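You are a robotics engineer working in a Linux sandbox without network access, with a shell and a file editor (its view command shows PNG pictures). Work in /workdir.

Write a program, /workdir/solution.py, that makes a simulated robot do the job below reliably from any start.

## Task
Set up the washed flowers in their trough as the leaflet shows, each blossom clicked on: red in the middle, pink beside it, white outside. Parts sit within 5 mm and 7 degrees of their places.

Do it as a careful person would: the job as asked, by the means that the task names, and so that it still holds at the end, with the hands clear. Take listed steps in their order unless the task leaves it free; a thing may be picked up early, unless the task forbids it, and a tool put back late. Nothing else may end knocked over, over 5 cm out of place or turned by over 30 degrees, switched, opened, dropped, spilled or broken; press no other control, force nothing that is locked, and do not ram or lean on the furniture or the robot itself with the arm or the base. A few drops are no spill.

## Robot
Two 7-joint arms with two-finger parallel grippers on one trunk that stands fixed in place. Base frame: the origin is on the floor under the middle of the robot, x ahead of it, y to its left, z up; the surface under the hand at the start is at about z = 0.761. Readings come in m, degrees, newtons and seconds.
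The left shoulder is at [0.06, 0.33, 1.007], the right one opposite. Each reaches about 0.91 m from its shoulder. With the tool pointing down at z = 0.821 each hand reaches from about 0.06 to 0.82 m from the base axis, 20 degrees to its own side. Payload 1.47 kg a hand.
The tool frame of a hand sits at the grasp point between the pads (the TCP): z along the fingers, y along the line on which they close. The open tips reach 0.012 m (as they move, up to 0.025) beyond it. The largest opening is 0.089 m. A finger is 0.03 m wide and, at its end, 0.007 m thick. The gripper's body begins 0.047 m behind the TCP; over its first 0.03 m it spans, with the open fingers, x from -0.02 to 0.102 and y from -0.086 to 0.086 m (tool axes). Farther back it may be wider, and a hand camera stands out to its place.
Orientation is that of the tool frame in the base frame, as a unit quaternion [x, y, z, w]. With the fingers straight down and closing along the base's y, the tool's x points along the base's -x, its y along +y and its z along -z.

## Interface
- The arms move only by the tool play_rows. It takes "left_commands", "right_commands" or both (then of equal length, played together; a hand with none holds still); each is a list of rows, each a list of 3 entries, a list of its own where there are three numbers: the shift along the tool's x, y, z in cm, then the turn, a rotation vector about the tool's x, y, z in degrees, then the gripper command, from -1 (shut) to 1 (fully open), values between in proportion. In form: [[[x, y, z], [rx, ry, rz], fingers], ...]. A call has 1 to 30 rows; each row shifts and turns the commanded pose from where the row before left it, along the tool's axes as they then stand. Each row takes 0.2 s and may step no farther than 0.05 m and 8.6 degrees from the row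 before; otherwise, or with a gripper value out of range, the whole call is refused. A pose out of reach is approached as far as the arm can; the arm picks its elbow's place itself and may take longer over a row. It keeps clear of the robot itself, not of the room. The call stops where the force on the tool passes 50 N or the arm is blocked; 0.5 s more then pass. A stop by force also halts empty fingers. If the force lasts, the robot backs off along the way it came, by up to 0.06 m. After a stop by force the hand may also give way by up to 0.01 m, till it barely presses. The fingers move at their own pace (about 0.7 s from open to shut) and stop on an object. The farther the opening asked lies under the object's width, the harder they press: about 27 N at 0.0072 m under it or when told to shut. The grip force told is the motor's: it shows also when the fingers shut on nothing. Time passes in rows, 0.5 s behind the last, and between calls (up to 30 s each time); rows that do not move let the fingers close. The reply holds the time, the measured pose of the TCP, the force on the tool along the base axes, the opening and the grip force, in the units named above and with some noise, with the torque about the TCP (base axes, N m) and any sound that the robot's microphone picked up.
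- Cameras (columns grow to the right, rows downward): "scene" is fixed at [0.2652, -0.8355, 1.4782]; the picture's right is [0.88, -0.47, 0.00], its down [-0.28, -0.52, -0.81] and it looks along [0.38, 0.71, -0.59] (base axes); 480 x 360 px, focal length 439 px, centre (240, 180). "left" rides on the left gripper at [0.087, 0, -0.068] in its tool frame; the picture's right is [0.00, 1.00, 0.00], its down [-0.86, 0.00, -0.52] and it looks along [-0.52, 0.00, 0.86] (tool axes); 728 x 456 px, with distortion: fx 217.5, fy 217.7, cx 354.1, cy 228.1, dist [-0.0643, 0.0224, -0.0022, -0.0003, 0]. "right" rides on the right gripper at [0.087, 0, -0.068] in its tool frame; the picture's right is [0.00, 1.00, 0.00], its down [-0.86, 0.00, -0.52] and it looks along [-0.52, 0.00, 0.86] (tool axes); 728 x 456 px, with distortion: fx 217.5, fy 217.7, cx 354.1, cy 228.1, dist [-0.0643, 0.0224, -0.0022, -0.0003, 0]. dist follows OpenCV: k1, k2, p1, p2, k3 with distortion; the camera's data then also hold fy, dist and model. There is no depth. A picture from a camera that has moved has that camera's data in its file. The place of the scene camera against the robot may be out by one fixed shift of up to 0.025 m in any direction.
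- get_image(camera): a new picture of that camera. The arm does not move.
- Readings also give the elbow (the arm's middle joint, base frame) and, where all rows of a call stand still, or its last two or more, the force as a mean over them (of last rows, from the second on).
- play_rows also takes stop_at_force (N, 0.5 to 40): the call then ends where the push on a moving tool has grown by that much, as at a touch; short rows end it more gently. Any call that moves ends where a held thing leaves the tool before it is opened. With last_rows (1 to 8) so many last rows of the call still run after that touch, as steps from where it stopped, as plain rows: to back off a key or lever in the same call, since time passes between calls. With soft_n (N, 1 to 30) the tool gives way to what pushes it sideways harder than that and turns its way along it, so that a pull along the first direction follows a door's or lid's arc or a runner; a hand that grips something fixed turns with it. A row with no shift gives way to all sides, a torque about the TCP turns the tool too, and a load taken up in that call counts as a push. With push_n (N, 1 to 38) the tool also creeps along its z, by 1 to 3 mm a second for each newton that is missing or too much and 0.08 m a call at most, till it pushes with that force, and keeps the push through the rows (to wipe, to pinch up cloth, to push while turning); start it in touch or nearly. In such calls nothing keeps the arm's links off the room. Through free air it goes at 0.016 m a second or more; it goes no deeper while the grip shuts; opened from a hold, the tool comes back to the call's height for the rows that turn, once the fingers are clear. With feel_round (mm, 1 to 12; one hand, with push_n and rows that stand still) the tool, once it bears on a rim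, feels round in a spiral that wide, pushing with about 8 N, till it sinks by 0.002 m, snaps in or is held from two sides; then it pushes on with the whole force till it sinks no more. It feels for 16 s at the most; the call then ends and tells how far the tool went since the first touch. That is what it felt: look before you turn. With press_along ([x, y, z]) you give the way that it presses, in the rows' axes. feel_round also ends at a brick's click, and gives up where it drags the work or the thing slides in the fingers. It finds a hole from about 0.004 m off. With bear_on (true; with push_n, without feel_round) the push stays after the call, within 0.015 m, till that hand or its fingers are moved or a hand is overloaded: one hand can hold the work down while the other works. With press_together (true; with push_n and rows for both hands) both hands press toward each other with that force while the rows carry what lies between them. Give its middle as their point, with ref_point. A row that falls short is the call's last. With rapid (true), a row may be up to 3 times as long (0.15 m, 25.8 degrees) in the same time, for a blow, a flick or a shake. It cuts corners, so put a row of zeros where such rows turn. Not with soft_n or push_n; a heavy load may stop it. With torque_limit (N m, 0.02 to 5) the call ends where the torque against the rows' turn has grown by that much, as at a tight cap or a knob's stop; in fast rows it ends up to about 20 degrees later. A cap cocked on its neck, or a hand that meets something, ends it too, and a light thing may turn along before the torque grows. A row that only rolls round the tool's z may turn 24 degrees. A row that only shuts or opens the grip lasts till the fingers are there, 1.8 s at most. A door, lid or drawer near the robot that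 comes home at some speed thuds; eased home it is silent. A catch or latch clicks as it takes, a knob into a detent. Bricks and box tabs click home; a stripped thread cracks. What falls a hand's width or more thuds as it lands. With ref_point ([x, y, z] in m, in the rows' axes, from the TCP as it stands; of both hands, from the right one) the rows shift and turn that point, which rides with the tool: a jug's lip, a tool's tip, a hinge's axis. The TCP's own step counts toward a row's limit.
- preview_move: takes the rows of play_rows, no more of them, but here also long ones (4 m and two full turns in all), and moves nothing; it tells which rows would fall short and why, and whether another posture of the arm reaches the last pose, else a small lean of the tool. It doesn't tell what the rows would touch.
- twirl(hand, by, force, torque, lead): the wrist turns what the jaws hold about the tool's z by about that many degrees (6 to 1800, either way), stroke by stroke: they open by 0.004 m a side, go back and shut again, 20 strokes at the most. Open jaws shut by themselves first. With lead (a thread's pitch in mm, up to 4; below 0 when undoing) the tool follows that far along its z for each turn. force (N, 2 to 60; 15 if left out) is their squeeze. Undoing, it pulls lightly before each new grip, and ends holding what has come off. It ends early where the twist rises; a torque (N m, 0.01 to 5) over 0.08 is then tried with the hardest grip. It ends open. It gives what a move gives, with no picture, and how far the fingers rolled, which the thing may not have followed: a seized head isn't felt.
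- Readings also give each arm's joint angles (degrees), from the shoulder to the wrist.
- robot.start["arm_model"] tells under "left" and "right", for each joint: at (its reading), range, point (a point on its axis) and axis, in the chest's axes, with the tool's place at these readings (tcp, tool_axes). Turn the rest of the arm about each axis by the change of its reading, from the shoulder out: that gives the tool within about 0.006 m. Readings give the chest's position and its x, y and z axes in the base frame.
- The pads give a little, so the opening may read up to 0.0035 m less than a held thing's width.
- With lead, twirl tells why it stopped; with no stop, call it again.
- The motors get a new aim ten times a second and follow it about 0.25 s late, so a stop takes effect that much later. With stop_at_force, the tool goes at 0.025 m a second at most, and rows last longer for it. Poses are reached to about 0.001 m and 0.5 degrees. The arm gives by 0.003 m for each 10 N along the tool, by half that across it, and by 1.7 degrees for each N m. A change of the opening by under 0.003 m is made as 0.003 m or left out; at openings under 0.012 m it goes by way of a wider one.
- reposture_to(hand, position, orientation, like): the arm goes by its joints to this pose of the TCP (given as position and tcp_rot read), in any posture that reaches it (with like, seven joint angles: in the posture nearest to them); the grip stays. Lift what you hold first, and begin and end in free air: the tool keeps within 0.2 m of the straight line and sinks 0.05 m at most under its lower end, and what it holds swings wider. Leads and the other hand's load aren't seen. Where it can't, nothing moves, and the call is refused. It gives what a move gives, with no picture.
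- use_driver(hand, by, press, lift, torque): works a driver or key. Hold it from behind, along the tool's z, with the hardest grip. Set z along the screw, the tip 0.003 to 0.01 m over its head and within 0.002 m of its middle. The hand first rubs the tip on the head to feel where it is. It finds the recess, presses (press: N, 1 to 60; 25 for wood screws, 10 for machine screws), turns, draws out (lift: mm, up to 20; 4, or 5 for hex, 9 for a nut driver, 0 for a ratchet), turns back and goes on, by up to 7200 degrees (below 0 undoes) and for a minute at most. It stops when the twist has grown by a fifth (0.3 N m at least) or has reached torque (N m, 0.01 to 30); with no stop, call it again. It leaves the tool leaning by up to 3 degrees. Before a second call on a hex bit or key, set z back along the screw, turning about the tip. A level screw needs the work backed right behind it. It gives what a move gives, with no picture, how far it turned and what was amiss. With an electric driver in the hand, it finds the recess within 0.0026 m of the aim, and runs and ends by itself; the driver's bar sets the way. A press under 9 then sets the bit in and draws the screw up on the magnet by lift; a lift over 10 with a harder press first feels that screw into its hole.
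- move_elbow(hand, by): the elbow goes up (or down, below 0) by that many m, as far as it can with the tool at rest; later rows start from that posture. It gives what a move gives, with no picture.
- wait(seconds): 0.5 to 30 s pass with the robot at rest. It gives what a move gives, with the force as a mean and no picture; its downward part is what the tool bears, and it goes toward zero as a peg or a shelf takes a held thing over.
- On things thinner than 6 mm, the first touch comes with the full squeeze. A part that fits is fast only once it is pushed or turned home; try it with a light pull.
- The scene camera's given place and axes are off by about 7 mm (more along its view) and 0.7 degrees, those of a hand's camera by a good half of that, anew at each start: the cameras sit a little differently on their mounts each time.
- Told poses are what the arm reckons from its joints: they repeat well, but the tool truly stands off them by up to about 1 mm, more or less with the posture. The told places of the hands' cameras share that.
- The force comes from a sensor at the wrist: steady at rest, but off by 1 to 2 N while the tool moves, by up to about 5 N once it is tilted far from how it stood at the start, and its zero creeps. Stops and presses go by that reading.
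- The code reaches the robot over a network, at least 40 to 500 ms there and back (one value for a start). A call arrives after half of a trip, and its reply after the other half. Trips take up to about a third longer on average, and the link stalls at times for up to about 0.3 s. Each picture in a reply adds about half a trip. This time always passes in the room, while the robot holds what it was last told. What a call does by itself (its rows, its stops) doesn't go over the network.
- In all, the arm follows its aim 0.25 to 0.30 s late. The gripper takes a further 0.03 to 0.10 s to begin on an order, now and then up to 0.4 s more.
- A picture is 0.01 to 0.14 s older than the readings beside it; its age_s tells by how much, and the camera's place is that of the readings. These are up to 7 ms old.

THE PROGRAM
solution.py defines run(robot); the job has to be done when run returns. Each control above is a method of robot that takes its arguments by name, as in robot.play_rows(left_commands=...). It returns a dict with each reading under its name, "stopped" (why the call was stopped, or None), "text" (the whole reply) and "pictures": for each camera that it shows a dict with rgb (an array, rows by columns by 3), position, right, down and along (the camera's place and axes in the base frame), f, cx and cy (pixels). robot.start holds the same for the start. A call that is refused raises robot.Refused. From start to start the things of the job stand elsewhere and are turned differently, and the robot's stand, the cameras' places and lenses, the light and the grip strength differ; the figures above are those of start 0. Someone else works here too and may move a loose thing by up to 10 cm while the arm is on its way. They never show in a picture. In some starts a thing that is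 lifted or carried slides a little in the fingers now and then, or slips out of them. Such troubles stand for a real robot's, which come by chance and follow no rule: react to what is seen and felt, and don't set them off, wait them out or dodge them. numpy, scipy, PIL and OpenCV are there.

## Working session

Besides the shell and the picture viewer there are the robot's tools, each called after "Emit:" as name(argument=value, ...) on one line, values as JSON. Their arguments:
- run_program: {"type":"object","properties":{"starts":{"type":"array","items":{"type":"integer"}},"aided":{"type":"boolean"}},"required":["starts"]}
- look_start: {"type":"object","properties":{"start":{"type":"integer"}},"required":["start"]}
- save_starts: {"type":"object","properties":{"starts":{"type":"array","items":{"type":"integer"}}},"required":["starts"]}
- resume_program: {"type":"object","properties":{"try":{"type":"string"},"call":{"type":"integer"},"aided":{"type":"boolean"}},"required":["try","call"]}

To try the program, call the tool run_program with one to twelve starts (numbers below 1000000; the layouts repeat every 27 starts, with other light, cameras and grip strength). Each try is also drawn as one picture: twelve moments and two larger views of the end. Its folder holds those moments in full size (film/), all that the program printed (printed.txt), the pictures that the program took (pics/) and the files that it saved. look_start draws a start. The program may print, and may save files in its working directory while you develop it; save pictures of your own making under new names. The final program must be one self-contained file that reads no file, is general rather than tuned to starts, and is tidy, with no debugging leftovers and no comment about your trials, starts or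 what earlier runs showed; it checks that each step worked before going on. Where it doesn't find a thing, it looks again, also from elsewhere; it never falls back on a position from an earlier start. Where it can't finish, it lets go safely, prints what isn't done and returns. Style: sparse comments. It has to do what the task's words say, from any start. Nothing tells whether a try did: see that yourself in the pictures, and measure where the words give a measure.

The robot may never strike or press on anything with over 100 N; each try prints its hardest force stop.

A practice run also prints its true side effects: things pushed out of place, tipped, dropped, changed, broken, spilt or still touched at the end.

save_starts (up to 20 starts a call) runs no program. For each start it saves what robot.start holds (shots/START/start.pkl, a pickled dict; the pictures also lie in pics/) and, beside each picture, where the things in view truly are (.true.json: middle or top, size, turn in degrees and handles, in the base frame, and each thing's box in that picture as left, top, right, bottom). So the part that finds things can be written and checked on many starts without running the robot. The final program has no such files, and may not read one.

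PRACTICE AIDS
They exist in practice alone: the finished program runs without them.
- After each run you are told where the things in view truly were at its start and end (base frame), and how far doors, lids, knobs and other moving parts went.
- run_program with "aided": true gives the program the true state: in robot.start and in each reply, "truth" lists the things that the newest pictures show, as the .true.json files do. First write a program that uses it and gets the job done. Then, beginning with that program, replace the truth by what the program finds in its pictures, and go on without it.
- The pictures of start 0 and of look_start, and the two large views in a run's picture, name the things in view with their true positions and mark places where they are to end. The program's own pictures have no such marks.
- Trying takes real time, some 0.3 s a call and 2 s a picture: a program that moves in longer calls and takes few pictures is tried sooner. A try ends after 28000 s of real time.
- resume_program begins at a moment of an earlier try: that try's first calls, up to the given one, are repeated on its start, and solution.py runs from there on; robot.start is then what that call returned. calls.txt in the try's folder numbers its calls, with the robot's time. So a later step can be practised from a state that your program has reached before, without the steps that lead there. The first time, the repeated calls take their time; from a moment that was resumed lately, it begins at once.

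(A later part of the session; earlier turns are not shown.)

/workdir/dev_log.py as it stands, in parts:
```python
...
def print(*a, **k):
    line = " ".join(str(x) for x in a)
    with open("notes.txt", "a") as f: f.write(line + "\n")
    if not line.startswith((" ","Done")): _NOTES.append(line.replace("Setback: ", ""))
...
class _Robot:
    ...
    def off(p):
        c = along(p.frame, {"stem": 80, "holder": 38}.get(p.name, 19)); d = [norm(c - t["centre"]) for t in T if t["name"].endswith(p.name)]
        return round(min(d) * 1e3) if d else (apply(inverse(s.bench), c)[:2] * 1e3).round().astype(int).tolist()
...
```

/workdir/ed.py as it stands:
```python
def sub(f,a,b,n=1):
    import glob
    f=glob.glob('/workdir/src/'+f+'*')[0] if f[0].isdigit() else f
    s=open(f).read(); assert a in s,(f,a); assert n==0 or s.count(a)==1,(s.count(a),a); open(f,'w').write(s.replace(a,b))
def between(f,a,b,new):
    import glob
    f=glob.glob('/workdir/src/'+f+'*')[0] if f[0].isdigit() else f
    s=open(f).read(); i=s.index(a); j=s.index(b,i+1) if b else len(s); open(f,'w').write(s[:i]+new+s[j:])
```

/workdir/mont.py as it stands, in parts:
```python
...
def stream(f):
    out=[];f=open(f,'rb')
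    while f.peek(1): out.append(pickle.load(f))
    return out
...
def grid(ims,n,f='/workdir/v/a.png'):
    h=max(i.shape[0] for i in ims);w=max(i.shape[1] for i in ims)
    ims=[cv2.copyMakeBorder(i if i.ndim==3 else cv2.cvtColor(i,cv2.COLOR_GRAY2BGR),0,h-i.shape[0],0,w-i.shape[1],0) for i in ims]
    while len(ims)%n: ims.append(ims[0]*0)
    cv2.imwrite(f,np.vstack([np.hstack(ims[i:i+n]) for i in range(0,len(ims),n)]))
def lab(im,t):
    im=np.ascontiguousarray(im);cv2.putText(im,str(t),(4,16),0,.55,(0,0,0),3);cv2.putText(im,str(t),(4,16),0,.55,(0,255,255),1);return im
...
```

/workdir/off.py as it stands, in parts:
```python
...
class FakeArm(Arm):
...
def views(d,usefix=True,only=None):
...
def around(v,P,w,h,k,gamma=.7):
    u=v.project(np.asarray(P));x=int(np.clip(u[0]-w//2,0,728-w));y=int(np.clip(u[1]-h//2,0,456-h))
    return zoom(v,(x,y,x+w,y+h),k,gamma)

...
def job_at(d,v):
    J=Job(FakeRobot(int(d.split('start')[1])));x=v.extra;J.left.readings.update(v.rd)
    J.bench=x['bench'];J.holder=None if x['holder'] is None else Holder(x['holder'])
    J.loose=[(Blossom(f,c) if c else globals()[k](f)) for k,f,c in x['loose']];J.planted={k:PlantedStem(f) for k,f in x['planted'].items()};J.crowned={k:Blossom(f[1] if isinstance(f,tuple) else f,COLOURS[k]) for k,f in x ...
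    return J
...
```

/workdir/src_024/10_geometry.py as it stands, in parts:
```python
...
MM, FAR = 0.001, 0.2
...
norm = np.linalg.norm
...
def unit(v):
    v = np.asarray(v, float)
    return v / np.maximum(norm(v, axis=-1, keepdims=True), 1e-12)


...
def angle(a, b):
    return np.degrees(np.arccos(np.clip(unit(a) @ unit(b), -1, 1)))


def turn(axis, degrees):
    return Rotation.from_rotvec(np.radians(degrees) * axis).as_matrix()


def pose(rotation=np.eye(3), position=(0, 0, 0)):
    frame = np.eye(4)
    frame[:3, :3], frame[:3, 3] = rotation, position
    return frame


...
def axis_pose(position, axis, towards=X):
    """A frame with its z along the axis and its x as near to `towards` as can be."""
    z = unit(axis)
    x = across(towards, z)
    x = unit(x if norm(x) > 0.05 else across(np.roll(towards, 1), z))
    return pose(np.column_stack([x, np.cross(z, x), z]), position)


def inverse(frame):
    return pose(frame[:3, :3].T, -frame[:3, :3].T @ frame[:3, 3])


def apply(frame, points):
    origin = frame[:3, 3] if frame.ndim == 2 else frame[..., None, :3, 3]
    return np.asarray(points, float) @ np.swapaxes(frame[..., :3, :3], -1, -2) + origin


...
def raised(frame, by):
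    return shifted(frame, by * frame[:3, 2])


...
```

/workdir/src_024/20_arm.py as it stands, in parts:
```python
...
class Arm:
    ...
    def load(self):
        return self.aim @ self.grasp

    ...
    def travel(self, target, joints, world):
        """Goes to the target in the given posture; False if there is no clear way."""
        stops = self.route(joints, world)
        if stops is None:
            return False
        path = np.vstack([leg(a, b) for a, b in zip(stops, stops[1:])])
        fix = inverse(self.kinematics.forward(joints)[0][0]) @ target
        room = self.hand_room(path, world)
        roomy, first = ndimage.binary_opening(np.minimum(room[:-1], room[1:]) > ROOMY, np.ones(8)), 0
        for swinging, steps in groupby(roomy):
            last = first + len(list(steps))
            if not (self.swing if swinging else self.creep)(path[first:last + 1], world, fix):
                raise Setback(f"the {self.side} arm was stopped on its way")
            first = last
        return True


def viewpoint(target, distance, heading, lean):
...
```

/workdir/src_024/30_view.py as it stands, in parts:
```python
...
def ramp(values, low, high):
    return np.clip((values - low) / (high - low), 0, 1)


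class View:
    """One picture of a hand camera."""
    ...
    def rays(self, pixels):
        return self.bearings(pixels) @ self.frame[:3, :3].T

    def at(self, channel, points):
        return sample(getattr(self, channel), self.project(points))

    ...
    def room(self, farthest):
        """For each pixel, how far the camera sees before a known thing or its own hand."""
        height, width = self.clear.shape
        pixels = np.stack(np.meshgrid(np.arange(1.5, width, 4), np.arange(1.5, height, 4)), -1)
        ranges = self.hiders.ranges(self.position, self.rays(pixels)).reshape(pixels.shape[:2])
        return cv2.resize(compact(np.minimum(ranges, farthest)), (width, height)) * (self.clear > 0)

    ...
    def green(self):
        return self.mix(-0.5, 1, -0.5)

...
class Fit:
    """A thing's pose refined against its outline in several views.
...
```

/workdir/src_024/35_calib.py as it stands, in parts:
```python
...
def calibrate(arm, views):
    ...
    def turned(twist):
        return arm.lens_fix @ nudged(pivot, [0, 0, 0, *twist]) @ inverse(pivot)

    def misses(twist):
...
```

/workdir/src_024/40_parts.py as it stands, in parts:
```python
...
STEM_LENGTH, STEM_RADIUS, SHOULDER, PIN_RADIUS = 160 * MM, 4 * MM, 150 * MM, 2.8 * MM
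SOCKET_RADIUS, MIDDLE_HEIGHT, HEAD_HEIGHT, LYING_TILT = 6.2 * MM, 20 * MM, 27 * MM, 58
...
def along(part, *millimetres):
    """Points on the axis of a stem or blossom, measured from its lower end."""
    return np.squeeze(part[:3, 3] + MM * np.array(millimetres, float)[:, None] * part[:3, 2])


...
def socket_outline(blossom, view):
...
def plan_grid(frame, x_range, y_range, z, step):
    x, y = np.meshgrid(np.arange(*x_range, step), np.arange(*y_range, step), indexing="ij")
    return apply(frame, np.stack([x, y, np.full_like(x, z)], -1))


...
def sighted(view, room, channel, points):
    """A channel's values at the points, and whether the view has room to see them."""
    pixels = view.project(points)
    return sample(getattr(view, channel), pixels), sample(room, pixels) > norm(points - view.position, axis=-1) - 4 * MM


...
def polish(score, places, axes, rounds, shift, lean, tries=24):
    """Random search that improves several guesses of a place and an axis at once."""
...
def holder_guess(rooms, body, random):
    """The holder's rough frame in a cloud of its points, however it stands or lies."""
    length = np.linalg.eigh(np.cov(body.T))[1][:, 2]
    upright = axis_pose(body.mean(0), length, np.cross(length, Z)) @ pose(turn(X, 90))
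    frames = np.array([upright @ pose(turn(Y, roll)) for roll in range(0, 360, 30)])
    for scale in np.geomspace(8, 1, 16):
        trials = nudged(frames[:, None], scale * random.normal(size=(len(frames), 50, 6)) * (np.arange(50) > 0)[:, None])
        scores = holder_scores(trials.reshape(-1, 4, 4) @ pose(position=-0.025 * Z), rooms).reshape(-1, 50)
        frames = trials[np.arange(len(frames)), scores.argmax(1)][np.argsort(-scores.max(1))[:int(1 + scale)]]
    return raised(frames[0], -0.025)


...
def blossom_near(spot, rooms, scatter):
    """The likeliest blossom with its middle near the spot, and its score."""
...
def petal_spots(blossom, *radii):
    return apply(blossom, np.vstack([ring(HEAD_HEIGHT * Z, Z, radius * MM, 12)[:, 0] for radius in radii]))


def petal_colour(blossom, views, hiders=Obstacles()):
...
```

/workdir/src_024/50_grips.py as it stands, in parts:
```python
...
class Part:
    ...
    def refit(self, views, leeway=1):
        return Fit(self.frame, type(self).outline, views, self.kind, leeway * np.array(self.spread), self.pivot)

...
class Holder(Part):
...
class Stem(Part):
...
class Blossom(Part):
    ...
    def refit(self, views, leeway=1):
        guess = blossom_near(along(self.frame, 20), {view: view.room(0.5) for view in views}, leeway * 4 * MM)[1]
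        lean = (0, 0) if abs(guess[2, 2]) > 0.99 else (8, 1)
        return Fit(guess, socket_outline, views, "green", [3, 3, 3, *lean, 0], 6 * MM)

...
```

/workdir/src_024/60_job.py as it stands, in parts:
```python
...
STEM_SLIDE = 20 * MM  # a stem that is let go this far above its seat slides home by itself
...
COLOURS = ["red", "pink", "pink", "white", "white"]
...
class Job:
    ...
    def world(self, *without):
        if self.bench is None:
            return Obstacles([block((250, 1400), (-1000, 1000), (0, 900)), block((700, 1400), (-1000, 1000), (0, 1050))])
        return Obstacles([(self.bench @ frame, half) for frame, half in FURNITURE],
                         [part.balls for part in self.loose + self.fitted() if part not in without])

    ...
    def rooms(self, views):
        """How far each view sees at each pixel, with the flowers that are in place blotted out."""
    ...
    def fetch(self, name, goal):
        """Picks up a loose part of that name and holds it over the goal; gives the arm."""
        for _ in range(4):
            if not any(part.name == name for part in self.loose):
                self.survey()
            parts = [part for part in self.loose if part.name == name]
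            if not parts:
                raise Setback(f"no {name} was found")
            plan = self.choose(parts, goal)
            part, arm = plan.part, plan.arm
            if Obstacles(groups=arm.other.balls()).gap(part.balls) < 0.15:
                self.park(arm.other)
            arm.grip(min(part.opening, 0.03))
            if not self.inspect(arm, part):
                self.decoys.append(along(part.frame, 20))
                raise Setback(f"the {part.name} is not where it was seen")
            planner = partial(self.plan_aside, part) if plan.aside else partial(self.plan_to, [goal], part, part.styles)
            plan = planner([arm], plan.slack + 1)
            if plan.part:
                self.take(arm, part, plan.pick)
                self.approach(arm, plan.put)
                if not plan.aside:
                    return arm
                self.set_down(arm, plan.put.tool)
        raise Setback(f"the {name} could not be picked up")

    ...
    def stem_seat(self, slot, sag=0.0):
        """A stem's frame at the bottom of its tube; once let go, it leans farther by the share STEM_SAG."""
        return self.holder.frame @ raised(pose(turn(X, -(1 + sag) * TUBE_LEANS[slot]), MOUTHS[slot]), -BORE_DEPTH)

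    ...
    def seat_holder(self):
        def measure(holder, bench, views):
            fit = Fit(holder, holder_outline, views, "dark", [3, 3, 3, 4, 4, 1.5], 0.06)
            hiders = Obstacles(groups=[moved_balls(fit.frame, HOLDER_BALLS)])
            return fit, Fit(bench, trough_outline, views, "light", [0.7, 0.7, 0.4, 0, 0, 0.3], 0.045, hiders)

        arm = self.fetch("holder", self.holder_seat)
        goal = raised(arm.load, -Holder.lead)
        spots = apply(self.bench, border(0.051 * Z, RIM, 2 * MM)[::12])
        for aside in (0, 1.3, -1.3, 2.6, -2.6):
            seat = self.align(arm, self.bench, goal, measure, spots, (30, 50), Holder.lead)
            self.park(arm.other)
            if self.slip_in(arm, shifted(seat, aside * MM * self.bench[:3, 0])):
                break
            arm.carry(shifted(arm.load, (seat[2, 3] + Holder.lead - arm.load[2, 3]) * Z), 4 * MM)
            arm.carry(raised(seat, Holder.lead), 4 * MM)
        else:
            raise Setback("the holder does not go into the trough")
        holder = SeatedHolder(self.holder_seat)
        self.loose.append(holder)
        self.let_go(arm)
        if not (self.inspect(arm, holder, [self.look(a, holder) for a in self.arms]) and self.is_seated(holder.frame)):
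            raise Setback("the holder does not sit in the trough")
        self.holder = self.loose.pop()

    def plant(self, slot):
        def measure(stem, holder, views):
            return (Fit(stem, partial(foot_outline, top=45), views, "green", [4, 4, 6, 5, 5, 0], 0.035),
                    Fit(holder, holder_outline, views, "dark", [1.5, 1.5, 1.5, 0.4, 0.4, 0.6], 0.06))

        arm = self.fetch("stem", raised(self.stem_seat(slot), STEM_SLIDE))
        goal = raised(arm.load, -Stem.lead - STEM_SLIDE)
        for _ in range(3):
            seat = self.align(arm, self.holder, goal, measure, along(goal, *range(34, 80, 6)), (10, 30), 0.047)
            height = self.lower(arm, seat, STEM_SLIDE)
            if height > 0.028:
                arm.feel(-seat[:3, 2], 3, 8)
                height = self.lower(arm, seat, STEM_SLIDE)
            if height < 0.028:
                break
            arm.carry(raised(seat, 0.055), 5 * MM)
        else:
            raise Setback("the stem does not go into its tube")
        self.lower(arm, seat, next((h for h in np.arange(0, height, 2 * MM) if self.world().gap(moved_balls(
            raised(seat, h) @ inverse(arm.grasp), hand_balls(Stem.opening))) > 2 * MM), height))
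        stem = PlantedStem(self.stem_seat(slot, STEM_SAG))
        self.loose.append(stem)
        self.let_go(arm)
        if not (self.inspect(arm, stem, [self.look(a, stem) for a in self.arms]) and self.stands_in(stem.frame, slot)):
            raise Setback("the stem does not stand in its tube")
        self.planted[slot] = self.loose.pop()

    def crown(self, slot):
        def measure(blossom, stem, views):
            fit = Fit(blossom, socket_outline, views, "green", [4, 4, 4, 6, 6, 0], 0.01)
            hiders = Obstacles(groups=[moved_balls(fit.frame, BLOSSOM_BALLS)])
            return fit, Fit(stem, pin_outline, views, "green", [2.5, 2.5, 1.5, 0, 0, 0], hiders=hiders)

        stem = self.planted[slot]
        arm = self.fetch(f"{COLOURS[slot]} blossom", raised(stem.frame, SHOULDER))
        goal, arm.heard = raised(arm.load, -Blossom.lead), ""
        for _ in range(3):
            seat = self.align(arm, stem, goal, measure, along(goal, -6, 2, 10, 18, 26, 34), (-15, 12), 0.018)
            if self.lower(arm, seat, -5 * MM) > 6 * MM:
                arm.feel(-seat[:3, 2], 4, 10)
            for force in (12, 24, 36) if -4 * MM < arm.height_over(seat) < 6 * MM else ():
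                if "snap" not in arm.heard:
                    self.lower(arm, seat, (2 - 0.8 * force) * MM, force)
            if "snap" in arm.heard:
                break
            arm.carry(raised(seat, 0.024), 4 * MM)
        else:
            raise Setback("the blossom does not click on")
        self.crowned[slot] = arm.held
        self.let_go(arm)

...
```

```bash
cd /workdir && cat > e.py <<'EOF'
from ed import *
sub('60','''"""Picks up a loose part of that name and holds it over the goal; gives the arm."""''','''"""Picks up a loose part of that name and holds it over the goal; gives the arm and the goal, turned to suit."""''')
sub('60','''                    return arm
''','''                    return arm, plan.put.tool @ inverse(plan.put.grip)
''')
sub('60','''        arm = self.fetch("holder", self.holder_seat)
        goal = raised(arm.load, -Holder.lead)
''','''        arm, goal = self.fetch("holder", self.holder_seat)
''')
sub('60','''        arm = self.fetch("stem", raised(self.stem_seat(slot), STEM_SLIDE))
        goal = raised(arm.load, -Stem.lead - STEM_SLIDE)
''','''        arm, goal = self.fetch("stem", raised(self.stem_seat(slot), STEM_SLIDE))
        goal = raised(goal, -STEM_SLIDE)
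''')
sub('60','''        arm = self.fetch(f"{COLOURS[slot]} blossom", raised(stem.frame, SHOULDER))
        goal, arm.heard = raised(arm.load, -Blossom.lead), ""
''','''        arm, goal = self.fetch(f"{COLOURS[slot]} blossom", raised(stem.frame, SHOULDER))
        arm.heard = ""
''')
sub('20','''            first = last
        return True
''','''            first = last
        self.aim = self.frame
        return True
''')
EOF
python e.py; cat > raw.py <<'EOF'
from off import *
import json
def rawviews(d,like,spec):
    L=stream(f'runs/{like}/log2.pkl');A=L[25]['extra']['arms'];arms={}
    for s in A:
        a=arms[s]=FakeArm(s);a.lens_fix,a.tint,a.mounts=A[s]['lens_fix'],A[s]['tint'],A[s]['mounts']
    V={}
    for i,w in spec.items():
        p=glob.glob(f'runs/{d}/pics/{i:03d}_*.png')[0];j=json.load(open(p[:-3]+'json'));s='left' if 'left' in p else 'right';a=arms[s]
        T=pose(Rotation.from_matrix(np.column_stack([j[k] for k in('right','down','along')])).as_matrix(),j['position'])@inverse(a.mount)
        a.readings={s+'_width':w,s+'_position':T[:3,3],s+'_tcp_rot':Rotation.from_matrix(T[:3,:3]).as_quat()}
        V[i]=View(dict(j,rgb=cv2.imread(p)[...,::-1]),a);V[i].index=i
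    return V,L[-1]['extra']['bench']
def desc(B,f):
    g=inverse(B)@f;return f"foot {g[:3,3]*1e3} head {along(g,27)*1e3} tilt {angle(g[:3,2],Z):.0f} hd {np.degrees(np.arctan2(g[1,2],g[0,2])):.0f}"
def show(V,frames,n=6,size=250):
    ims=[]
    for v in V:
        c=along(frames[0],18);w=int(min(440,2*.04*230/max(.05,apply(inverse(v.frame),c)[2])))
        im,dr=around(v,c,w,w,size/w)
        for f,col in zip(frames,[(0,255,255),(255,255,0)]):
            e=socket_outline(f,v)
            if len(e): dr(e[:,0],col)
            dr(petal_spots(f,22),col,r=2)
        ims.append(lab(im,v.index))
    return ims
EOF
cat > t43.py <<'EOF'
from raw import *
E=[([387,389,391,393,396,399,402,405],[359,361,364,409,411],415,(55,-290)),
   ([451,454,456,466,471,473,487],[494,499,502],None,(-85,0)),
   ([508,510,521,525,527,540],[548,551],554,(-85,0)),
   ([562,564,572,579,581,595],[602,604],608,(-85,0))]
ims=[]
for tour,insp,hov,xy in E:
    V,B=rawviews('024_start211','028_start211',{**{i:.013 for i in tour},**{i:.03 for i in insp},**({hov:.06} if hov else {})})
    R={v:v.room(.5) for v in V.values()}
    s,g=blossom_near(apply(B,(xy[0]*MM,xy[1]*MM,.018)),R,.012);s,g=blossom_near(along(g,20),R,.004)
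    f=g
    for _ in range(2): F=Fit(f,socket_outline,V.values(),'green',[3,3,3,10,10,0],6*MM);f=F.frame
    print('all  ',desc(B,f),round(F.support,2),len(F.views),'near',round(s,2),desc(B,g))
    s,t=blossom_near(along(g,20),{V[i]:R[V[i]] for i in tour},.007);print('tour ',desc(B,t),round(s,2))
    F=Blossom(t,'red').refit([V[i] for i in insp[-2:]]);print('insp ',desc(B,F.frame),round(F.support,2),len(F.views))
    ims+=show([V[i] for i in ([tour[0],tour[1],tour[-1]]+insp+[hov] if hov else tour[:3]+insp)[-6:]],[f,F.frame])
grid(ims,6)
EOF
python t43.py
```

```text
all   foot [  22.86 -296.36   16.72] head [  45.2  -293.88   31.69] tilt 56 hd 6 0.62 10 near 1.71 foot [  21.91 -293.84   18.57] head [  44.73 -295.81   32.88] tilt 58 hd -5
tour  foot [  22.98 -294.67   17.88] head [  45.45 -299.1    32.19] tilt 58 hd -11 1.78
insp  foot [  22.44 -296.22   16.9 ] head [  45.34 -295.35   31.18] tilt 58 hd 2 0.72 2
all   foot [-106.11  -14.92    4.74] head [-98.07   3.76  22.51] tilt 49 hd 67 0.65 4 near 1.81 foot [-108.93  -12.77    6.8 ] head [-107.15   10.06   21.11] tilt 58 hd 86
tour  foot [-109.4   -13.05    8.02] head [-99.86   7.77  22.33] tilt 58 hd 65 1.78
insp  foot [-103.01  -15.72    3.59] head [-99.77   6.94  17.9 ] tilt 58 hd 82 0.33 0
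all   foot [-106.27  -11.87    3.49] head [-99.47 -11.72  29.61] tilt 15 hd 1 0.48 2 near 1.92 foot [-102.95   -6.13    6.21] head [-102.95   -6.13   33.21] tilt 0 hd 112
tour  foot [-109.03  -10.68    5.84] head [-99.45  10.12  20.15] tilt 58 hd 65 1.89
insp  foot [-107.93  -15.57    5.27] head [-94.14   2.73  19.56] tilt 58 hd 53 0.89 2
all   foot [-110.1   -28.06    4.01] head [-110.52  -27.63   31.  ] tilt 1 hd 135 0.57 2 near 1.98 foot [-107.1   -18.48    1.98] head [-107.1   -18.48   28.98] tilt 0 hd 112
tour  foot [-113.32  -24.48    6.26] head [-103.09  -15.94   29.75] tilt 30 hd 40 1.9
insp  foot [-110.06  -28.01    3.86] head [-110.06  -28.01   30.86] tilt 0 hd 112 0.71 2
```

View /workdir/v/a.png

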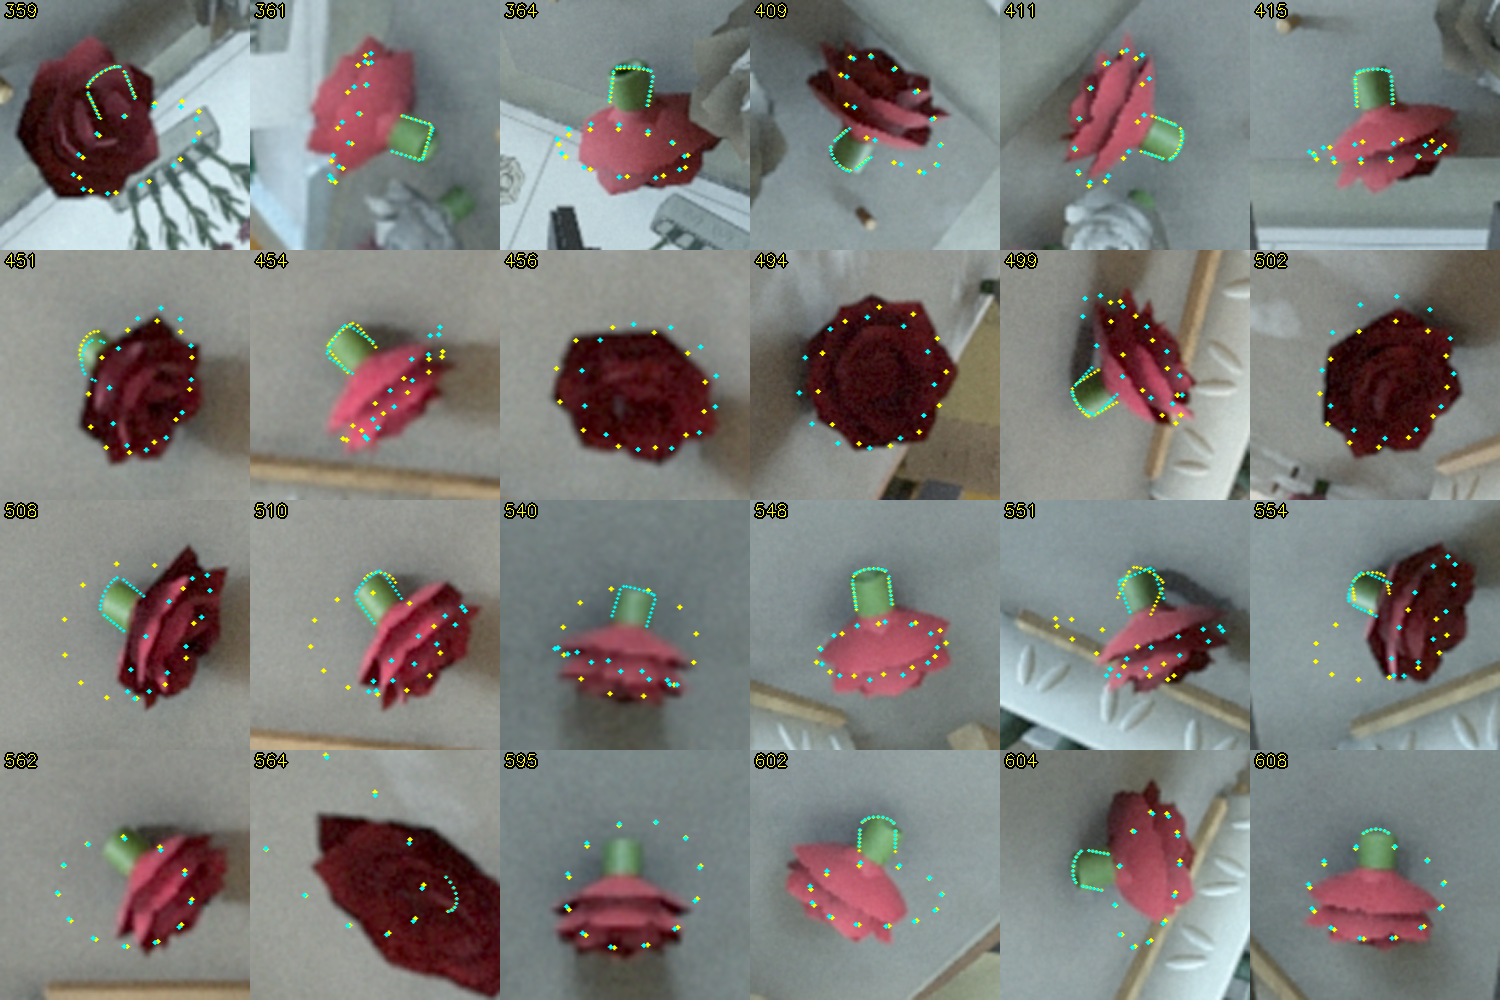

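```bash
cd /workdir && nproc && ls runs | tr '\n' ' ' && cat > ds.py <<'EOF'
from raw import *
import os
def cases(d):
    F=pickle.load(open(f'runs/{d}/fits.pkl','rb'));L=stream(f'runs/{d}/log2.pkl')
    S=[(i,f) for i,f in enumerate(F) if f['name']=='socket' and f['spread'][0]==3 and f['views'] and L[f['views'][0]]['tag'][0]=='peer']
    V=views(d,only={i for _,f in S for i in f['views']})
    for i,f in S:
        W=[V[k] for k in f['views']];J=job_at(d,W[-1])
        part=min((p for p in J.loose if isinstance(p,Blossom)),key=lambda p:norm(along(p.frame,20)-along(f['guess'],20)))
        for v in W: v.hiders=J.world(part)
        T=[[np.array(t['centre']) for t in v.truth or [] if t['name']==part.name] for v in W]
        T=[min(t,key=lambda c:norm(c-along(part.frame,20))) if t else None for t in T]
        ok=[t for t in T if t is not None]
        yield i,f,W,J,part,(ok[-1] if ok else None)
DS=[d for d in sorted(os.listdir('runs')) if d[:3] in('019','020','023','028') and os.path.exists(f'runs/{d}/fits.pkl')]
EOF
cat > new.py <<'EOF'
def spheroid_cover(centres, axes, radius, half_height, eye, rays):
    """For each spheroid and each ray from the eye, one if they meet, fading out at the rim."""
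    offsets, stretch = eye - centres, (radius / half_height) ** 2 - 1
    high, steep = (offsets * axes).sum(1, keepdims=True), axes @ rays.T
    ahead = (offsets + stretch * high * axes) @ rays.T
    miss = (offsets ** 2).sum(1, keepdims=True) + stretch * high ** 2 - ahead ** 2 / (1 + stretch * steep ** 2)
    return ramp(-miss / radius ** 2, -1.3, -0.7)


class Patch:
    """The rays of a view about a spot, each with its vote for petals and for a socket."""

    def __init__(self, view, room, spot):
        self.eye = view.position
        grid = plan_grid(axis_pose(spot, spot - self.eye), (-0.049, 0.05), (-0.049, 0.05), 0, 3.5 * MM).reshape(-1, 3)
        (petal, seen), (green, _) = (sighted(view, room, channel, grid) for channel in ("petal_like", "stem_like"))
        reach = norm(grid - spot, axis=1)
        kept = seen & (reach < 0.05)
        self.share = seen[reach < 0.02].mean()
        self.rays, self.petal, self.socket = unit(grid[kept] - self.eye), petal[kept] - PB, SW * (green[kept] - SB)

    def votes(self, middles, axes):
        head = spheroid_cover(middles + 5.5 * MM * axes, axes, RA * MM, RC * MM, self.eye, self.rays)
        socket = spheroid_cover(middles - 13 * MM * axes, axes, 7 * MM, 8.5 * MM, self.eye, self.rays)
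        facing = ((self.eye - middles) * axes).sum(1, keepdims=True) > 0
        return (head * (1 - socket * ~facing)) @ self.petal + (socket * (1 - head * facing)) @ self.socket


def blossom_near(spot, rooms, scatter):
    """The blossom near the spot whose outline explains the pictures best, and its score."""
    def score(middles, axes):
        return (sum(patch.votes(middles, axes) for patch in patches) / (50 * max(2, sum(patch.share for patch in patches)))
                + UP * ramp(np.abs(axes[:, 2]), 0.95, 1) - 0.2 * ramp(np.abs(middles[:, 2] - spot[2]), 5 * MM, 0.03))

    patches = [patch for patch in (Patch(view, room, spot) for view, room in rooms.items()) if patch.share]
    axes = np.array([Z, -Z] + [turn(Z, heading) @ turn(Y, LYING_TILT) @ Z for heading in range(0, 360, 45)])
    middles, axes, scores = polish(score, np.tile(spot, (len(axes), 1)), axes, 5, scatter, 0.1, 12)
    best = np.argsort(-scores)[:3]
    middles, axes, scores = polish(score, middles[best], axes[best], 10, 2 * MM, 0.15, 16)
    best = scores.argmax()
    tilt = angle(axes[best], Z)
    settling = next((rest - tilt for rest in (0, LYING_TILT, 180) if abs(rest - tilt) < SN), 0)
    return scores[best], raised(axis_pose(middles[best], turn(unit(np.cross(Z, axes[best])), settling) @ axes[best], Z), -MIDDLE_HEIGHT)
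PB,SW,SB,RA,RC,UP,SN=0.45,3,0.35,22,12,0.0,0
EOF
cat > t44.py <<'EOF'
from ds import *
import off
from multiprocessing import Pool
exec(open('new.py').read(),vars(off))
for a in sys.argv[1:]: exec(a,vars(off))
def one(d):
    out=[]
    for i,f,W,J,part,T in cases(d):
        R={v:v.room(.5) for v in W};t=time.process_time()
        s,g=off.blossom_near(along(part.frame,20),R,5*MM)
        out.append(dict(d=d,i=i,n=len(W),col=part.colour,s=s,g=g,old=f['frame'],good=len(f['good']),T=T,t=time.process_time()-t,prior=part.frame))
    return out
if __name__=='__main__':
    O=sum(Pool(2).map(one,DS,1),[]);pickle.dump(O,open('o44.pkl','wb'))
    print(len(O),'cpu',np.mean([o['t'] for o in O]))
    for c in('red','pink','white'):
        U=[o for o in O if o['col']==c and o['T'] is not None and o['old'][2,2]>.99 and norm(along(o['old'],19)-o['T'])<.003]
        print(c,len(U),'err',np.percentile([norm(along(o['g'],19)-o['T'])*1e3 for o in U],[50,90,100]),'foot',np.percentile([norm(along(o['g'],6)-along(o['old'],6))*1e3 for o in U],[50,90,100]),'tilt',np.percentile([angle(o['g'][:3,2],Z) for o in U],[50,90,100]),'score',np.percentile([o['s'] for o in U],[0,10,50,100]),'dz',np.mean([o['g'][2,3]-o['old'][2,3] for o in U]).round(4))
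    for o in O:
        e=lambda f:'?' if o['T'] is None else round(norm(along(f,19)-o['T'])*1e3)
        if o['old'][2,2]<.99 or angle(o['g'][:3,2],Z)>20 or o['good']<2: print(o['d'][:3],o['d'][9:],o['i'],o['col'][0],o['n'],'old',round(angle(o['old'][:3,2],Z)),e(o['old']),o['good'],'| new',round(angle(o['g'][:3,2],Z)),e(o['g']),round(o['s'],2),'diff',round(angle(o['g'][:3,2],o['old'][:3,2])))
EOF
time python t44.py
```

```text
2
015_start130 015_start132 015_start133 015_start136 019_start132 020_start137 020_start146 020_start155 020_start157 020_start159 020_start160 020_start163 020_start165 020_start166 020_start167 020_start168 020_start178 021_start146 022_start168 023_start189 023_start196 023_start197 023_start198 023_start199 023_start201 023_start202 023_start203 023_start204 023_start206 023_start207 023_start208 024_start209 024_start210 024_start211 024_start212 024_start213 024_start214 024_start215 024_start216 024_start217 024_start218 024_start219 024_start220 028_start211 028_start212 028_start214 028_start215 028_start217 028_start218 201 cpu 0.07399572524378101
red 18 err [ 7.1  12.47 15.46] foot [ 5.13 14.04 19.06] tilt [ 8.14 44.39 52.85] score [1.06 1.08 1.12 1.21] dz 0.0066
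pink 38 err [ 4.89  8.84 16.66] foot [ 3.46 13.54 19.06] tilt [ 7.41 43.04 57.06] score [1.05 1.08 1.11 1.21] dz 0.0044
white 39 err [ 5.21 15.28 21.85] foot [ 3.73 21.98 23.89] tilt [ 8.68 55.94 71.  ] score [0.71 0.84 0.91 1.05] dz 0.0062
019 132 99 w 2 old 0 1 2 | new 56 16 0.96 diff 56
019 132 102 w 2 old 180 7 2 | new 158 4 0.69 diff 22
019 132 118 w 2 old 180 8 2 | new 169 2 0.56 diff 11
019 132 119 w 2 old 180 6 2 | new 163 3 0.7 diff 17
019 132 120 w 2 old 59 2 2 | new 49 1 0.85 diff 13
020 137 92 w 2 old 0 1 2 | new 71 15 0.9 diff 71
020 146 94 w 2 old 0 4 1 | new 17 9 0.87 diff 17
020 146 95 w 3 old 0 3 1 | new 28 13 0.88 diff 28
020 146 99 w 2 old 0 1 2 | new 57 12 0.97 diff 57
020 155 65 r 2 old 0 1 2 | new 42 11 1.21 diff 42
020 157 90 w 2 old 0 1 2 | new 41 10 0.93 diff 41
020 160 92 r 2 old 0 4 1 | new 9 7 1.13 diff 9
020 160 104 w 2 old 0 4 1 | new 7 6 0.87 diff 7
020 160 105 w 3 old 0 3 2 | new 52 14 0.92 diff 52
020 165 67 p 2 old 0 1 2 | new 37 8 1.16 diff 37
020 166 85 r 2 old 180 4 2 | new 177 2 1.41 diff 3
020 166 86 r 2 old 59 1 2 | new 40 6 1.07 diff 22
020 167 66 w 2 old 0 1 2 | new 23 9 0.93 diff 23
020 167 69 w 2 old 0 2 2 | new 48 16 0.98 diff 48
020 168 80 r 2 old 0 1 2 | new 53 14 1.21 diff 53
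020 168 83 p 2 old 0 1 2 | new 52 15 1.18 diff 52
020 168 118 p 2 old 180 1 2 | new 172 1 1.2 diff 8
020 168 119 p 2 old 58 3 2 | new 51 1 1.04 diff 9
020 168 120 p 2 old 0 1 2 | new 41 9 1.14 diff 41
020 168 123 w 2 old 0 2 2 | new 56 14 0.93 diff 56
020 178 60 r 2 old 0 2 2 | new 50 15 1.19 diff 50
023 189 116 p 2 old 0 ? 2 | new 44 ? 1.17 diff 44
023 189 122 w 2 old 0 ? 2 | new 39 ? 0.95 diff 39
023 196 56 r 2 old 0 ? 2 | new 48 ? 1.19 diff 48
023 197 68 r 2 old 0 ? 2 | new 40 ? 1.15 diff 40
023 197 93 p 2 old 0 ? 2 | new 70 ? 1.19 diff 70
023 197 96 w 2 old 55 ? 0 | new 39 ? 0.59 diff 31
023 197 97 w 3 old 0 ? 0 | new 50 ? 0.36 diff 50
023 197 113 w 2 old 0 ? 2 | new 60 ? 1.0 diff 60
023 197 116 w 2 old 180 ? 2 | new 173 ? 0.51 diff 7
023 197 117 w 2 old 66 ? 2 | new 34 ? 0.82 diff 31
023 197 118 w 2 old 67 ? 2 | new 38 ? 0.75 diff 47
023 197 119 w 3 old 42 ? 3 | new 37 ? 0.68 diff 15
023 197 120 w 2 old 0 ? 2 | new 54 ? 0.55 diff 54
023 197 152 w 2 old 67 ? 2 | new 52 ? 0.68 diff 25
023 198 68 p 2 old 0 ? 2 | new 59 ? 1.13 diff 59
023 199 86 p 2 old 0 ? 2 | new 51 ? 1.16 diff 51
023 201 115 r 2 old 0 ? 2 | new 60 ? 1.14 diff 60
023 201 126 w 2 old 0 ? 2 | new 51 ? 0.92 diff 51
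023 201 129 w 2 old 0 ? 2 | new 51 ? 0.98 diff 51
023 203 63 r 2 old 66 ? 1 | new 33 ? 0.33 diff 98
023 203 64 r 3 old 65 ? 1 | new 61 ? -0.16 diff 124
023 203 65 r 4 old 60 ? 1 | new 50 ? -0.07 diff 105
023 203 81 r 2 old 180 ? 2 | new 48 ? 1.08 diff 132
023 203 182 r 2 old 180 ? 2 | new 175 ? 1.39 diff 5
023 203 183 r 2 old 55 ? 1 | new 27 ? 1.08 diff 36
023 203 184 r 3 old 39 ? 2 | new 31 ? 1.04 diff 8
023 203 185 r 2 old 0 ? 1 | new 61 ? 1.28 diff 61
023 203 186 r 3 old 0 ? 1 | new 40 ? 1.32 diff 40
023 203 187 r 4 old 51 ? 1 | new 53 ? 1.21 diff 26
023 203 202 r 2 old 62 ? 2 | new 46 ? 1.11 diff 20
023 203 208 p 2 old 0 ? 2 | new 49 ? 1.21 diff 49
023 203 211 w 2 old 0 ? 2 | new 52 ? 0.89 diff 52
023 206 69 r 2 old 0 ? 1 | new 16 ? 1.04 diff 16
023 206 76 p 2 old 0 ? 2 | new 40 ? 1.09 diff 40
023 206 79 w 2 old 0 ? 2 | new 50 ? 0.97 diff 50
023 206 82 w 2 old 0 ? 2 | new 41 ? 0.97 diff 41
023 207 69 p 2 old 0 ? 2 | new 54 ? 1.19 diff 54
023 208 71 r 2 old 0 ? 2 | new 41 ? 1.1 diff 41
023 208 74 p 2 old 0 ? 2 | new 61 ? 1.16 diff 61
028 211 67 r 2 old 0 1 2 | new 40 10 1.19 diff 40
028 211 72 p 2 old 0 1 2 | new 43 9 1.08 diff 43
028 211 78 w 2 old 0 1 2 | new 51 15 1.05 diff 51
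028 212 84 r 2 old 58 4 2 | new 40 4 1.12 diff 19
028 214 57 r 2 old 0 2 2 | new 34 9 1.15 diff 34
028 215 83 r 2 old 0 1 2 | new 39 12 1.16 diff 39
028 215 89 p 2 old 0 1 2 | new 45 10 1.15 diff 45
028 217 87 p 2 old 58 13 1 | new 12 4 1.01 diff 54
028 217 88 p 3 old 0 1 3 | new 57 17 1.07 diff 57
028 217 91 p 2 old 0 1 2 | new 43 8 1.16 diff 43
028 217 94 w 2 old 0 2 2 | new 58 22 0.99 diff 58
028 217 95 w 3 old 0 2 3 | new 21 7 0.85 diff 21
028 218 120 r 2 old 180 3 2 | new 176 0 1.23 diff 4
028 218 121 r 2 old 58 11 1 | new 35 4 1.18 diff 23
028 218 122 r 3 old 58 3 2 | new 42 4 1.16 diff 22
028 218 123 r 2 old 0 9 0 | new 52 8 1.36 diff 52
028 218 124 r 3 old 60 5 1 | new 42 4 1.2 diff 26
028 218 125 r 4 old 58 2 2 | new 44 4 1.16 diff 13
028 218 137 w 2 old 0 1 2 | new 68 16 0.93 diff 68
real	0m27.580s
user	0m52.965s
sys	0m1.529s
```

```bash
cd /workdir && cat > t45.py <<'EOF'
from ds import *
from multiprocessing import Pool
def one(d):
    F=pickle.load(open(f'runs/{d}/fits.pkl','rb'))
    S=[f for f in F if f['name']=='socket' and 2<=len(f['views'])<5 and len(f['good'])==len(f['views']) and (f['spread'][0]==4 or abs(f['frame'][2,2])>.99)]
    V=views(d,only={i for f in S for i in f['views']});out=[]
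    for f in S:
        for i in f['views']:
            v=V[i];c=along(f['frame'],20);e=90-angle(v.position-c,f['frame'][:3,2])
            G=plan_grid(axis_pose(c,c-v.position,-f['frame'][:3,2]),(-.035,.035),(-.035,.035),0,MM)
            out.append((petal_colour(f['frame'],[V[k] for k in f['views']]),e,np.stack([v.at(k,G) for k in('petal_like','stem_like','greenish')],-1)))
    return out
if __name__=='__main__':
    O=sum(Pool(2).map(one,DS,1),[]);ims=[]
    for cs in(('red',),('pink',),('white',)):
        for lo,hi in((-90,-15),(-15,12),(12,25),(25,35),(35,60)):
            U=[o for o in O if o[0] in cs and lo<=o[1]<hi]
            m=np.mean([o[2] for o in U],0) if U else np.zeros((70,70,3))
            im=cv2.resize((255*m[...,[1,2,0]]).astype(np.uint8),None,fx=4,fy=4)
            for k in range(5,70,10): im[k*4,::4]=255;im[::4,k*4]=255
            ims.append(lab(im,f"{cs[0]} {len(U)} e{np.mean([o[1] for o in U] or [0]):.0f} {m[...,1].max():.2f} {m[...,2].max():.2f}"))
    grid(ims,5)
EOF
python t45.py
```

```text
(no output)
```

View /workdir/v/a.png

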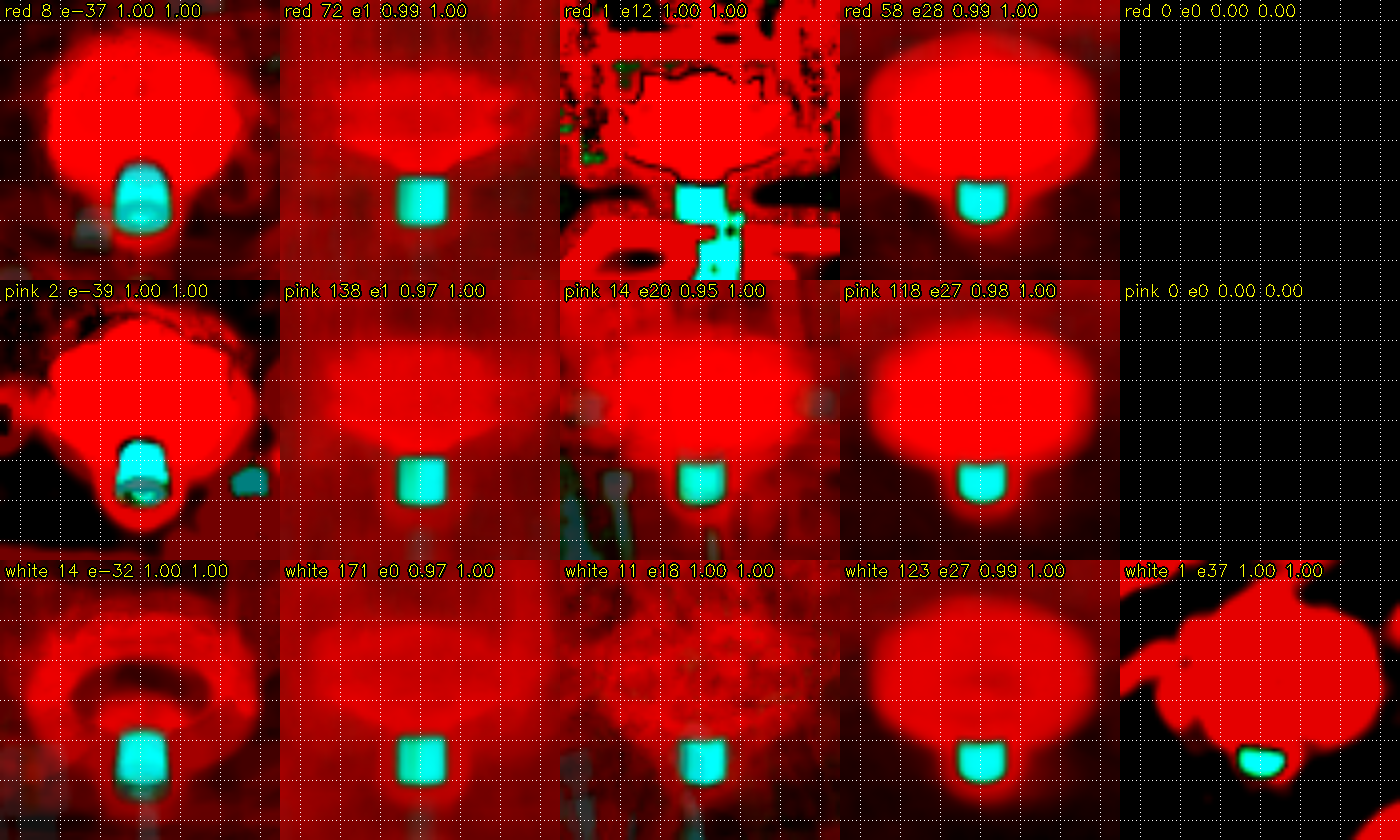

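```bash
cd /workdir && python - <<'EOF'
from ed import *
sub('new.py','''        head = spheroid_cover(middles + 5.5 * MM * axes, axes, RA * MM, RC * MM, self.eye, self.rays)
''','''        head, aura = (spheroid_cover(middles + HC * MM * axes, axes, RA * MM + more, RC * MM + more, self.eye, self.rays) for more in (0, self.halo))
''')
sub('new.py','(head * (1 - socket * ~facing)) @ self.petal','aura @ self.petal')
sub('new.py','petal[kept] - PB,','(petal[kept] - PB) * (1 - green[kept]),')
sub('new.py','self.eye = view.position','self.eye, self.halo = view.position, HA * norm(spot - view.position) / view.focal[0]')
sub('new.py','PB,SW,SB','HA,HC=7,5.5\nPB,SW,SB')
sub('t44.py','''    for o in O:
''','''    print('upright lost',sum(angle(o['g'][:3,2],Z)>20 for o in O if o['old'][2,2]>.99 and o['good']>1))
    for o in O*int(os.environ.get('L',0)):
''')
EOF
for a in "HA=7" "HA=7;PB=.55;SW=5" "HA=8.5;PB=.55;SW=5;SB=.3"; do echo $a; python t44.py "$a"; done
```

```text
HA=7
201 cpu 0.07815708012437815
red 18 err [ 2.71 14.96 23.29] foot [ 1.78 24.   30.29] tilt [ 4.03 59.02 76.19] score [1.34 1.39 1.52 1.7 ] dz 0.0053
pink 38 err [ 2.25 15.47 25.39] foot [ 1.67 25.1  29.49] tilt [ 4.89 58.8  62.55] score [1.32 1.34 1.46 1.6 ] dz 0.0066
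white 39 err [ 2.64 13.84 25.68] foot [ 1.91 20.21 28.66] tilt [ 5.96 55.25 64.91] score [0.98 1.05 1.2  1.5 ] dz 0.0044
upright lost 49
HA=7;PB=.55;SW=5
201 cpu 0.0760324878855721
red 18 err [1.29 2.33 3.04] foot [1.28 1.89 2.3 ] tilt [3.   7.32 8.4 ] score [1.21 1.24 1.34 1.46] dz -0.0001
pink 38 err [1.78 2.52 3.57] foot [1.32 2.02 2.91] tilt [ 5.56  8.81 11.54] score [1.13 1.17 1.27 1.43] dz -0.0006
white 39 err [ 2.02  3.37 23.1 ] foot [ 1.64  2.39 19.46] tilt [ 5.26 10.   24.99] score [0.86 0.88 1.04 1.14] dz -0.0
upright lost 5
HA=8.5;PB=.55;SW=5;SB=.3
201 cpu 0.07486752487064682
red 18 err [1.07 2.2  3.01] foot [1.24 1.89 2.37] tilt [ 5.28  9.26 10.56] score [1.25 1.28 1.39 1.55] dz -0.0004
pink 38 err [1.88 3.13 4.24] foot [1.42 2.05 3.16] tilt [ 7.37 13.31 17.72] score [1.15 1.22 1.32 1.51] dz -0.0008
white 39 err [ 1.97  3.99 22.47] foot [ 1.52  2.42 18.9 ] tilt [ 6.69 13.42 24.38] score [0.86 0.91 1.07 1.19] dz -0.0004
upright lost 5
```

```bash
cd /workdir && python - <<'EOF'
from ed import *
sub('new.py','[Z, -Z] +','[Z, Z, Z, -Z, -Z] +')
sub('new.py','range(0, 360, 45)','range(0, 360, 30)')
sub('new.py','5, scatter, 0.1, 12)','6, scatter, 0.15, 16)')
EOF
for a in "HA=7;PB=.55;SW=7;SB=.25" "HA=6;PB=.6;SW=7;SB=.25;HC=7" "HA=7;PB=.6;SW=7;SB=.25;HC=6.5;RC=13.5" ; do echo $a; python t44.py "$a"; done; L=1 python t44.py "HA=6.5;PB=.6;SW=7;SB=.25;HC=6.5;RC=13" | cut -c1-110
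```

```text
HA=7;PB=.55;SW=7;SB=.25
201 cpu 0.0949427284477611
red 18 err [0.98 2.07 2.78] foot [1.56 1.89 2.04] tilt [4.66 7.89 9.46] score [1.45 1.45 1.6  1.79] dz -0.0006
pink 38 err [1.66 2.9  3.9 ] foot [1.54 2.08 2.4 ] tilt [ 6.76  9.79 11.13] score [1.33 1.42 1.52 1.71] dz -0.0009
white 39 err [1.72 2.81 4.49] foot [1.51 2.11 2.85] tilt [ 5.96  9.45 14.54] score [0.98 1.1  1.29 1.44] dz -0.0008
upright lost 1
HA=6;PB=.6;SW=7;SB=.25;HC=7
201 cpu 0.09229249182089555
red 18 err [1.01 1.78 1.95] foot [1.46 2.16 2.37] tilt [2.99 6.04 7.74] score [1.32 1.33 1.49 1.66] dz -0.0011
pink 38 err [1.46 2.62 3.61] foot [1.68 2.33 2.98] tilt [ 3.87  6.14 11.28] score [1.21 1.31 1.41 1.6 ] dz -0.0012
white 39 err [1.67 2.79 4.16] foot [1.79 2.66 3.07] tilt [3.96 7.16 8.87] score [0.85 1.01 1.18 1.35] dz -0.0013
upright lost 1
HA=7;PB=.6;SW=7;SB=.25;HC=6.5;RC=13.5
201 cpu 0.09187222618905469
red 18 err [1.24 1.63 2.34] foot [1.45 2.22 2.28] tilt [5.22 8.54 9.04] score [1.32 1.34 1.5  1.68] dz -0.001
pink 38 err [1.81 3.47 4.55] foot [1.78 2.38 3.27] tilt [ 8.42 11.13 14.18] score [1.18 1.29 1.42 1.6 ] dz -0.0012
white 39 err [1.78 3.23 4.49] foot [1.74 2.32 3.46] tilt [ 7.49 11.91 14.54] score [0.85 0.98 1.16 1.36] dz -0.0011
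upright lost 1
201 cpu 0.09057449818905476
red 18 err [0.8  1.8  1.89] foot [1.38 2.08 2.59] tilt [4.   8.22 9.38] score [1.32 1.34 1.49 1.68] dz -0.0009
pink 38 err [1.62 3.01 4.55] foot [1.71 2.5  2.71] tilt [ 6.79  9.81 11.27] score [1.2  1.31 1.41 1.59] dz -0.
white 39 err [1.76 3.26 4.09] foot [1.74 2.46 3.17] tilt [ 5.35 11.72 13.7 ] score [0.85 0.99 1.17 1.36] dz -0
upright lost 1
019 132 102 w 2 old 180 7 2 | new 165 4 1.31 diff 15
019 132 118 w 2 old 180 8 2 | new 176 1 1.03 diff 4
019 132 119 w 2 old 180 6 2 | new 168 3 1.19 diff 12
019 132 120 w 2 old 59 2 2 | new 56 2 1.15 diff 11
020 146 94 w 2 old 0 4 1 | new 7 4 0.94 diff 7
020 146 95 w 3 old 0 3 1 | new 5 2 0.91 diff 5
020 160 92 r 2 old 0 4 1 | new 10 2 1.43 diff 10
020 160 104 w 2 old 0 4 1 | new 7 3 1.09 diff 7
020 166 85 r 2 old 180 4 2 | new 176 3 2.15 diff 4
020 166 86 r 2 old 59 1 2 | new 49 3 1.3 diff 11
020 168 118 p 2 old 180 1 2 | new 176 2 1.72 diff 4
020 168 119 p 2 old 58 3 2 | new 58 3 1.46 diff 16
023 197 96 w 2 old 55 ? 0 | new 99 ? 0.18 diff 149
023 197 97 w 3 old 0 ? 0 | new 45 ? 0.04 diff 45
023 197 116 w 2 old 180 ? 2 | new 177 ? 1.04 diff 3
023 197 117 w 2 old 66 ? 2 | new 57 ? 0.98 diff 9
023 197 118 w 2 old 67 ? 2 | new 57 ? 0.8 diff 46
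023 197 119 w 3 old 42 ? 3 | new 55 ? 0.61 diff 25
023 197 120 w 2 old 0 ? 2 | new 34 ? 0.85 diff 34
023 197 152 w 2 old 67 ? 2 | new 50 ? 0.98 diff 19
023 203 63 r 2 old 66 ? 1 | new 6 ? -0.09 diff 62
023 203 64 r 3 old 65 ? 1 | new 49 ? -0.15 diff 104
023 203 65 r 4 old 60 ? 1 | new 49 ? -0.2 diff 52
023 203 81 r 2 old 180 ? 2 | new 176 ? 1.49 diff 4
023 203 182 r 2 old 180 ? 2 | new 175 ? 2.16 diff 5
023 203 183 r 2 old 55 ? 1 | new 42 ? 1.02 diff 20
023 203 184 r 3 old 39 ? 2 | new 53 ? 1.17 diff 14
023 203 185 r 2 old 0 ? 1 | new 46 ? 1.39 diff 46
023 203 186 r 3 old 0 ? 1 | new 46 ? 1.33 diff 46
023 203 187 r 4 old 51 ? 1 | new 43 ? 1.24 diff 17
023 203 202 r 2 old 62 ? 2 | new 59 ? 1.53 diff 5
023 206 69 r 2 old 0 ? 1 | new 8 ? 1.16 diff 8
028 212 84 r 2 old 58 4 2 | new 55 3 1.72 diff 12
028 217 87 p 2 old 58 13 1 | new 3 1 1.31 diff 57
028 218 120 r 2 old 180 3 2 | new 177 2 1.69 diff 3
028 218 121 r 2 old 58 11 1 | new 59 1 1.42 diff 1
028 218 122 r 3 old 58 3 2 | new 57 2 1.52 diff 18
028 218 123 r 2 old 0 9 0 | new 53 2 1.08 diff 53
028 218 124 r 3 old 60 5 1 | new 54 1 1.07 diff 21
028 218 125 r 4 old 58 2 2 | new 56 3 1.03 diff 2
```

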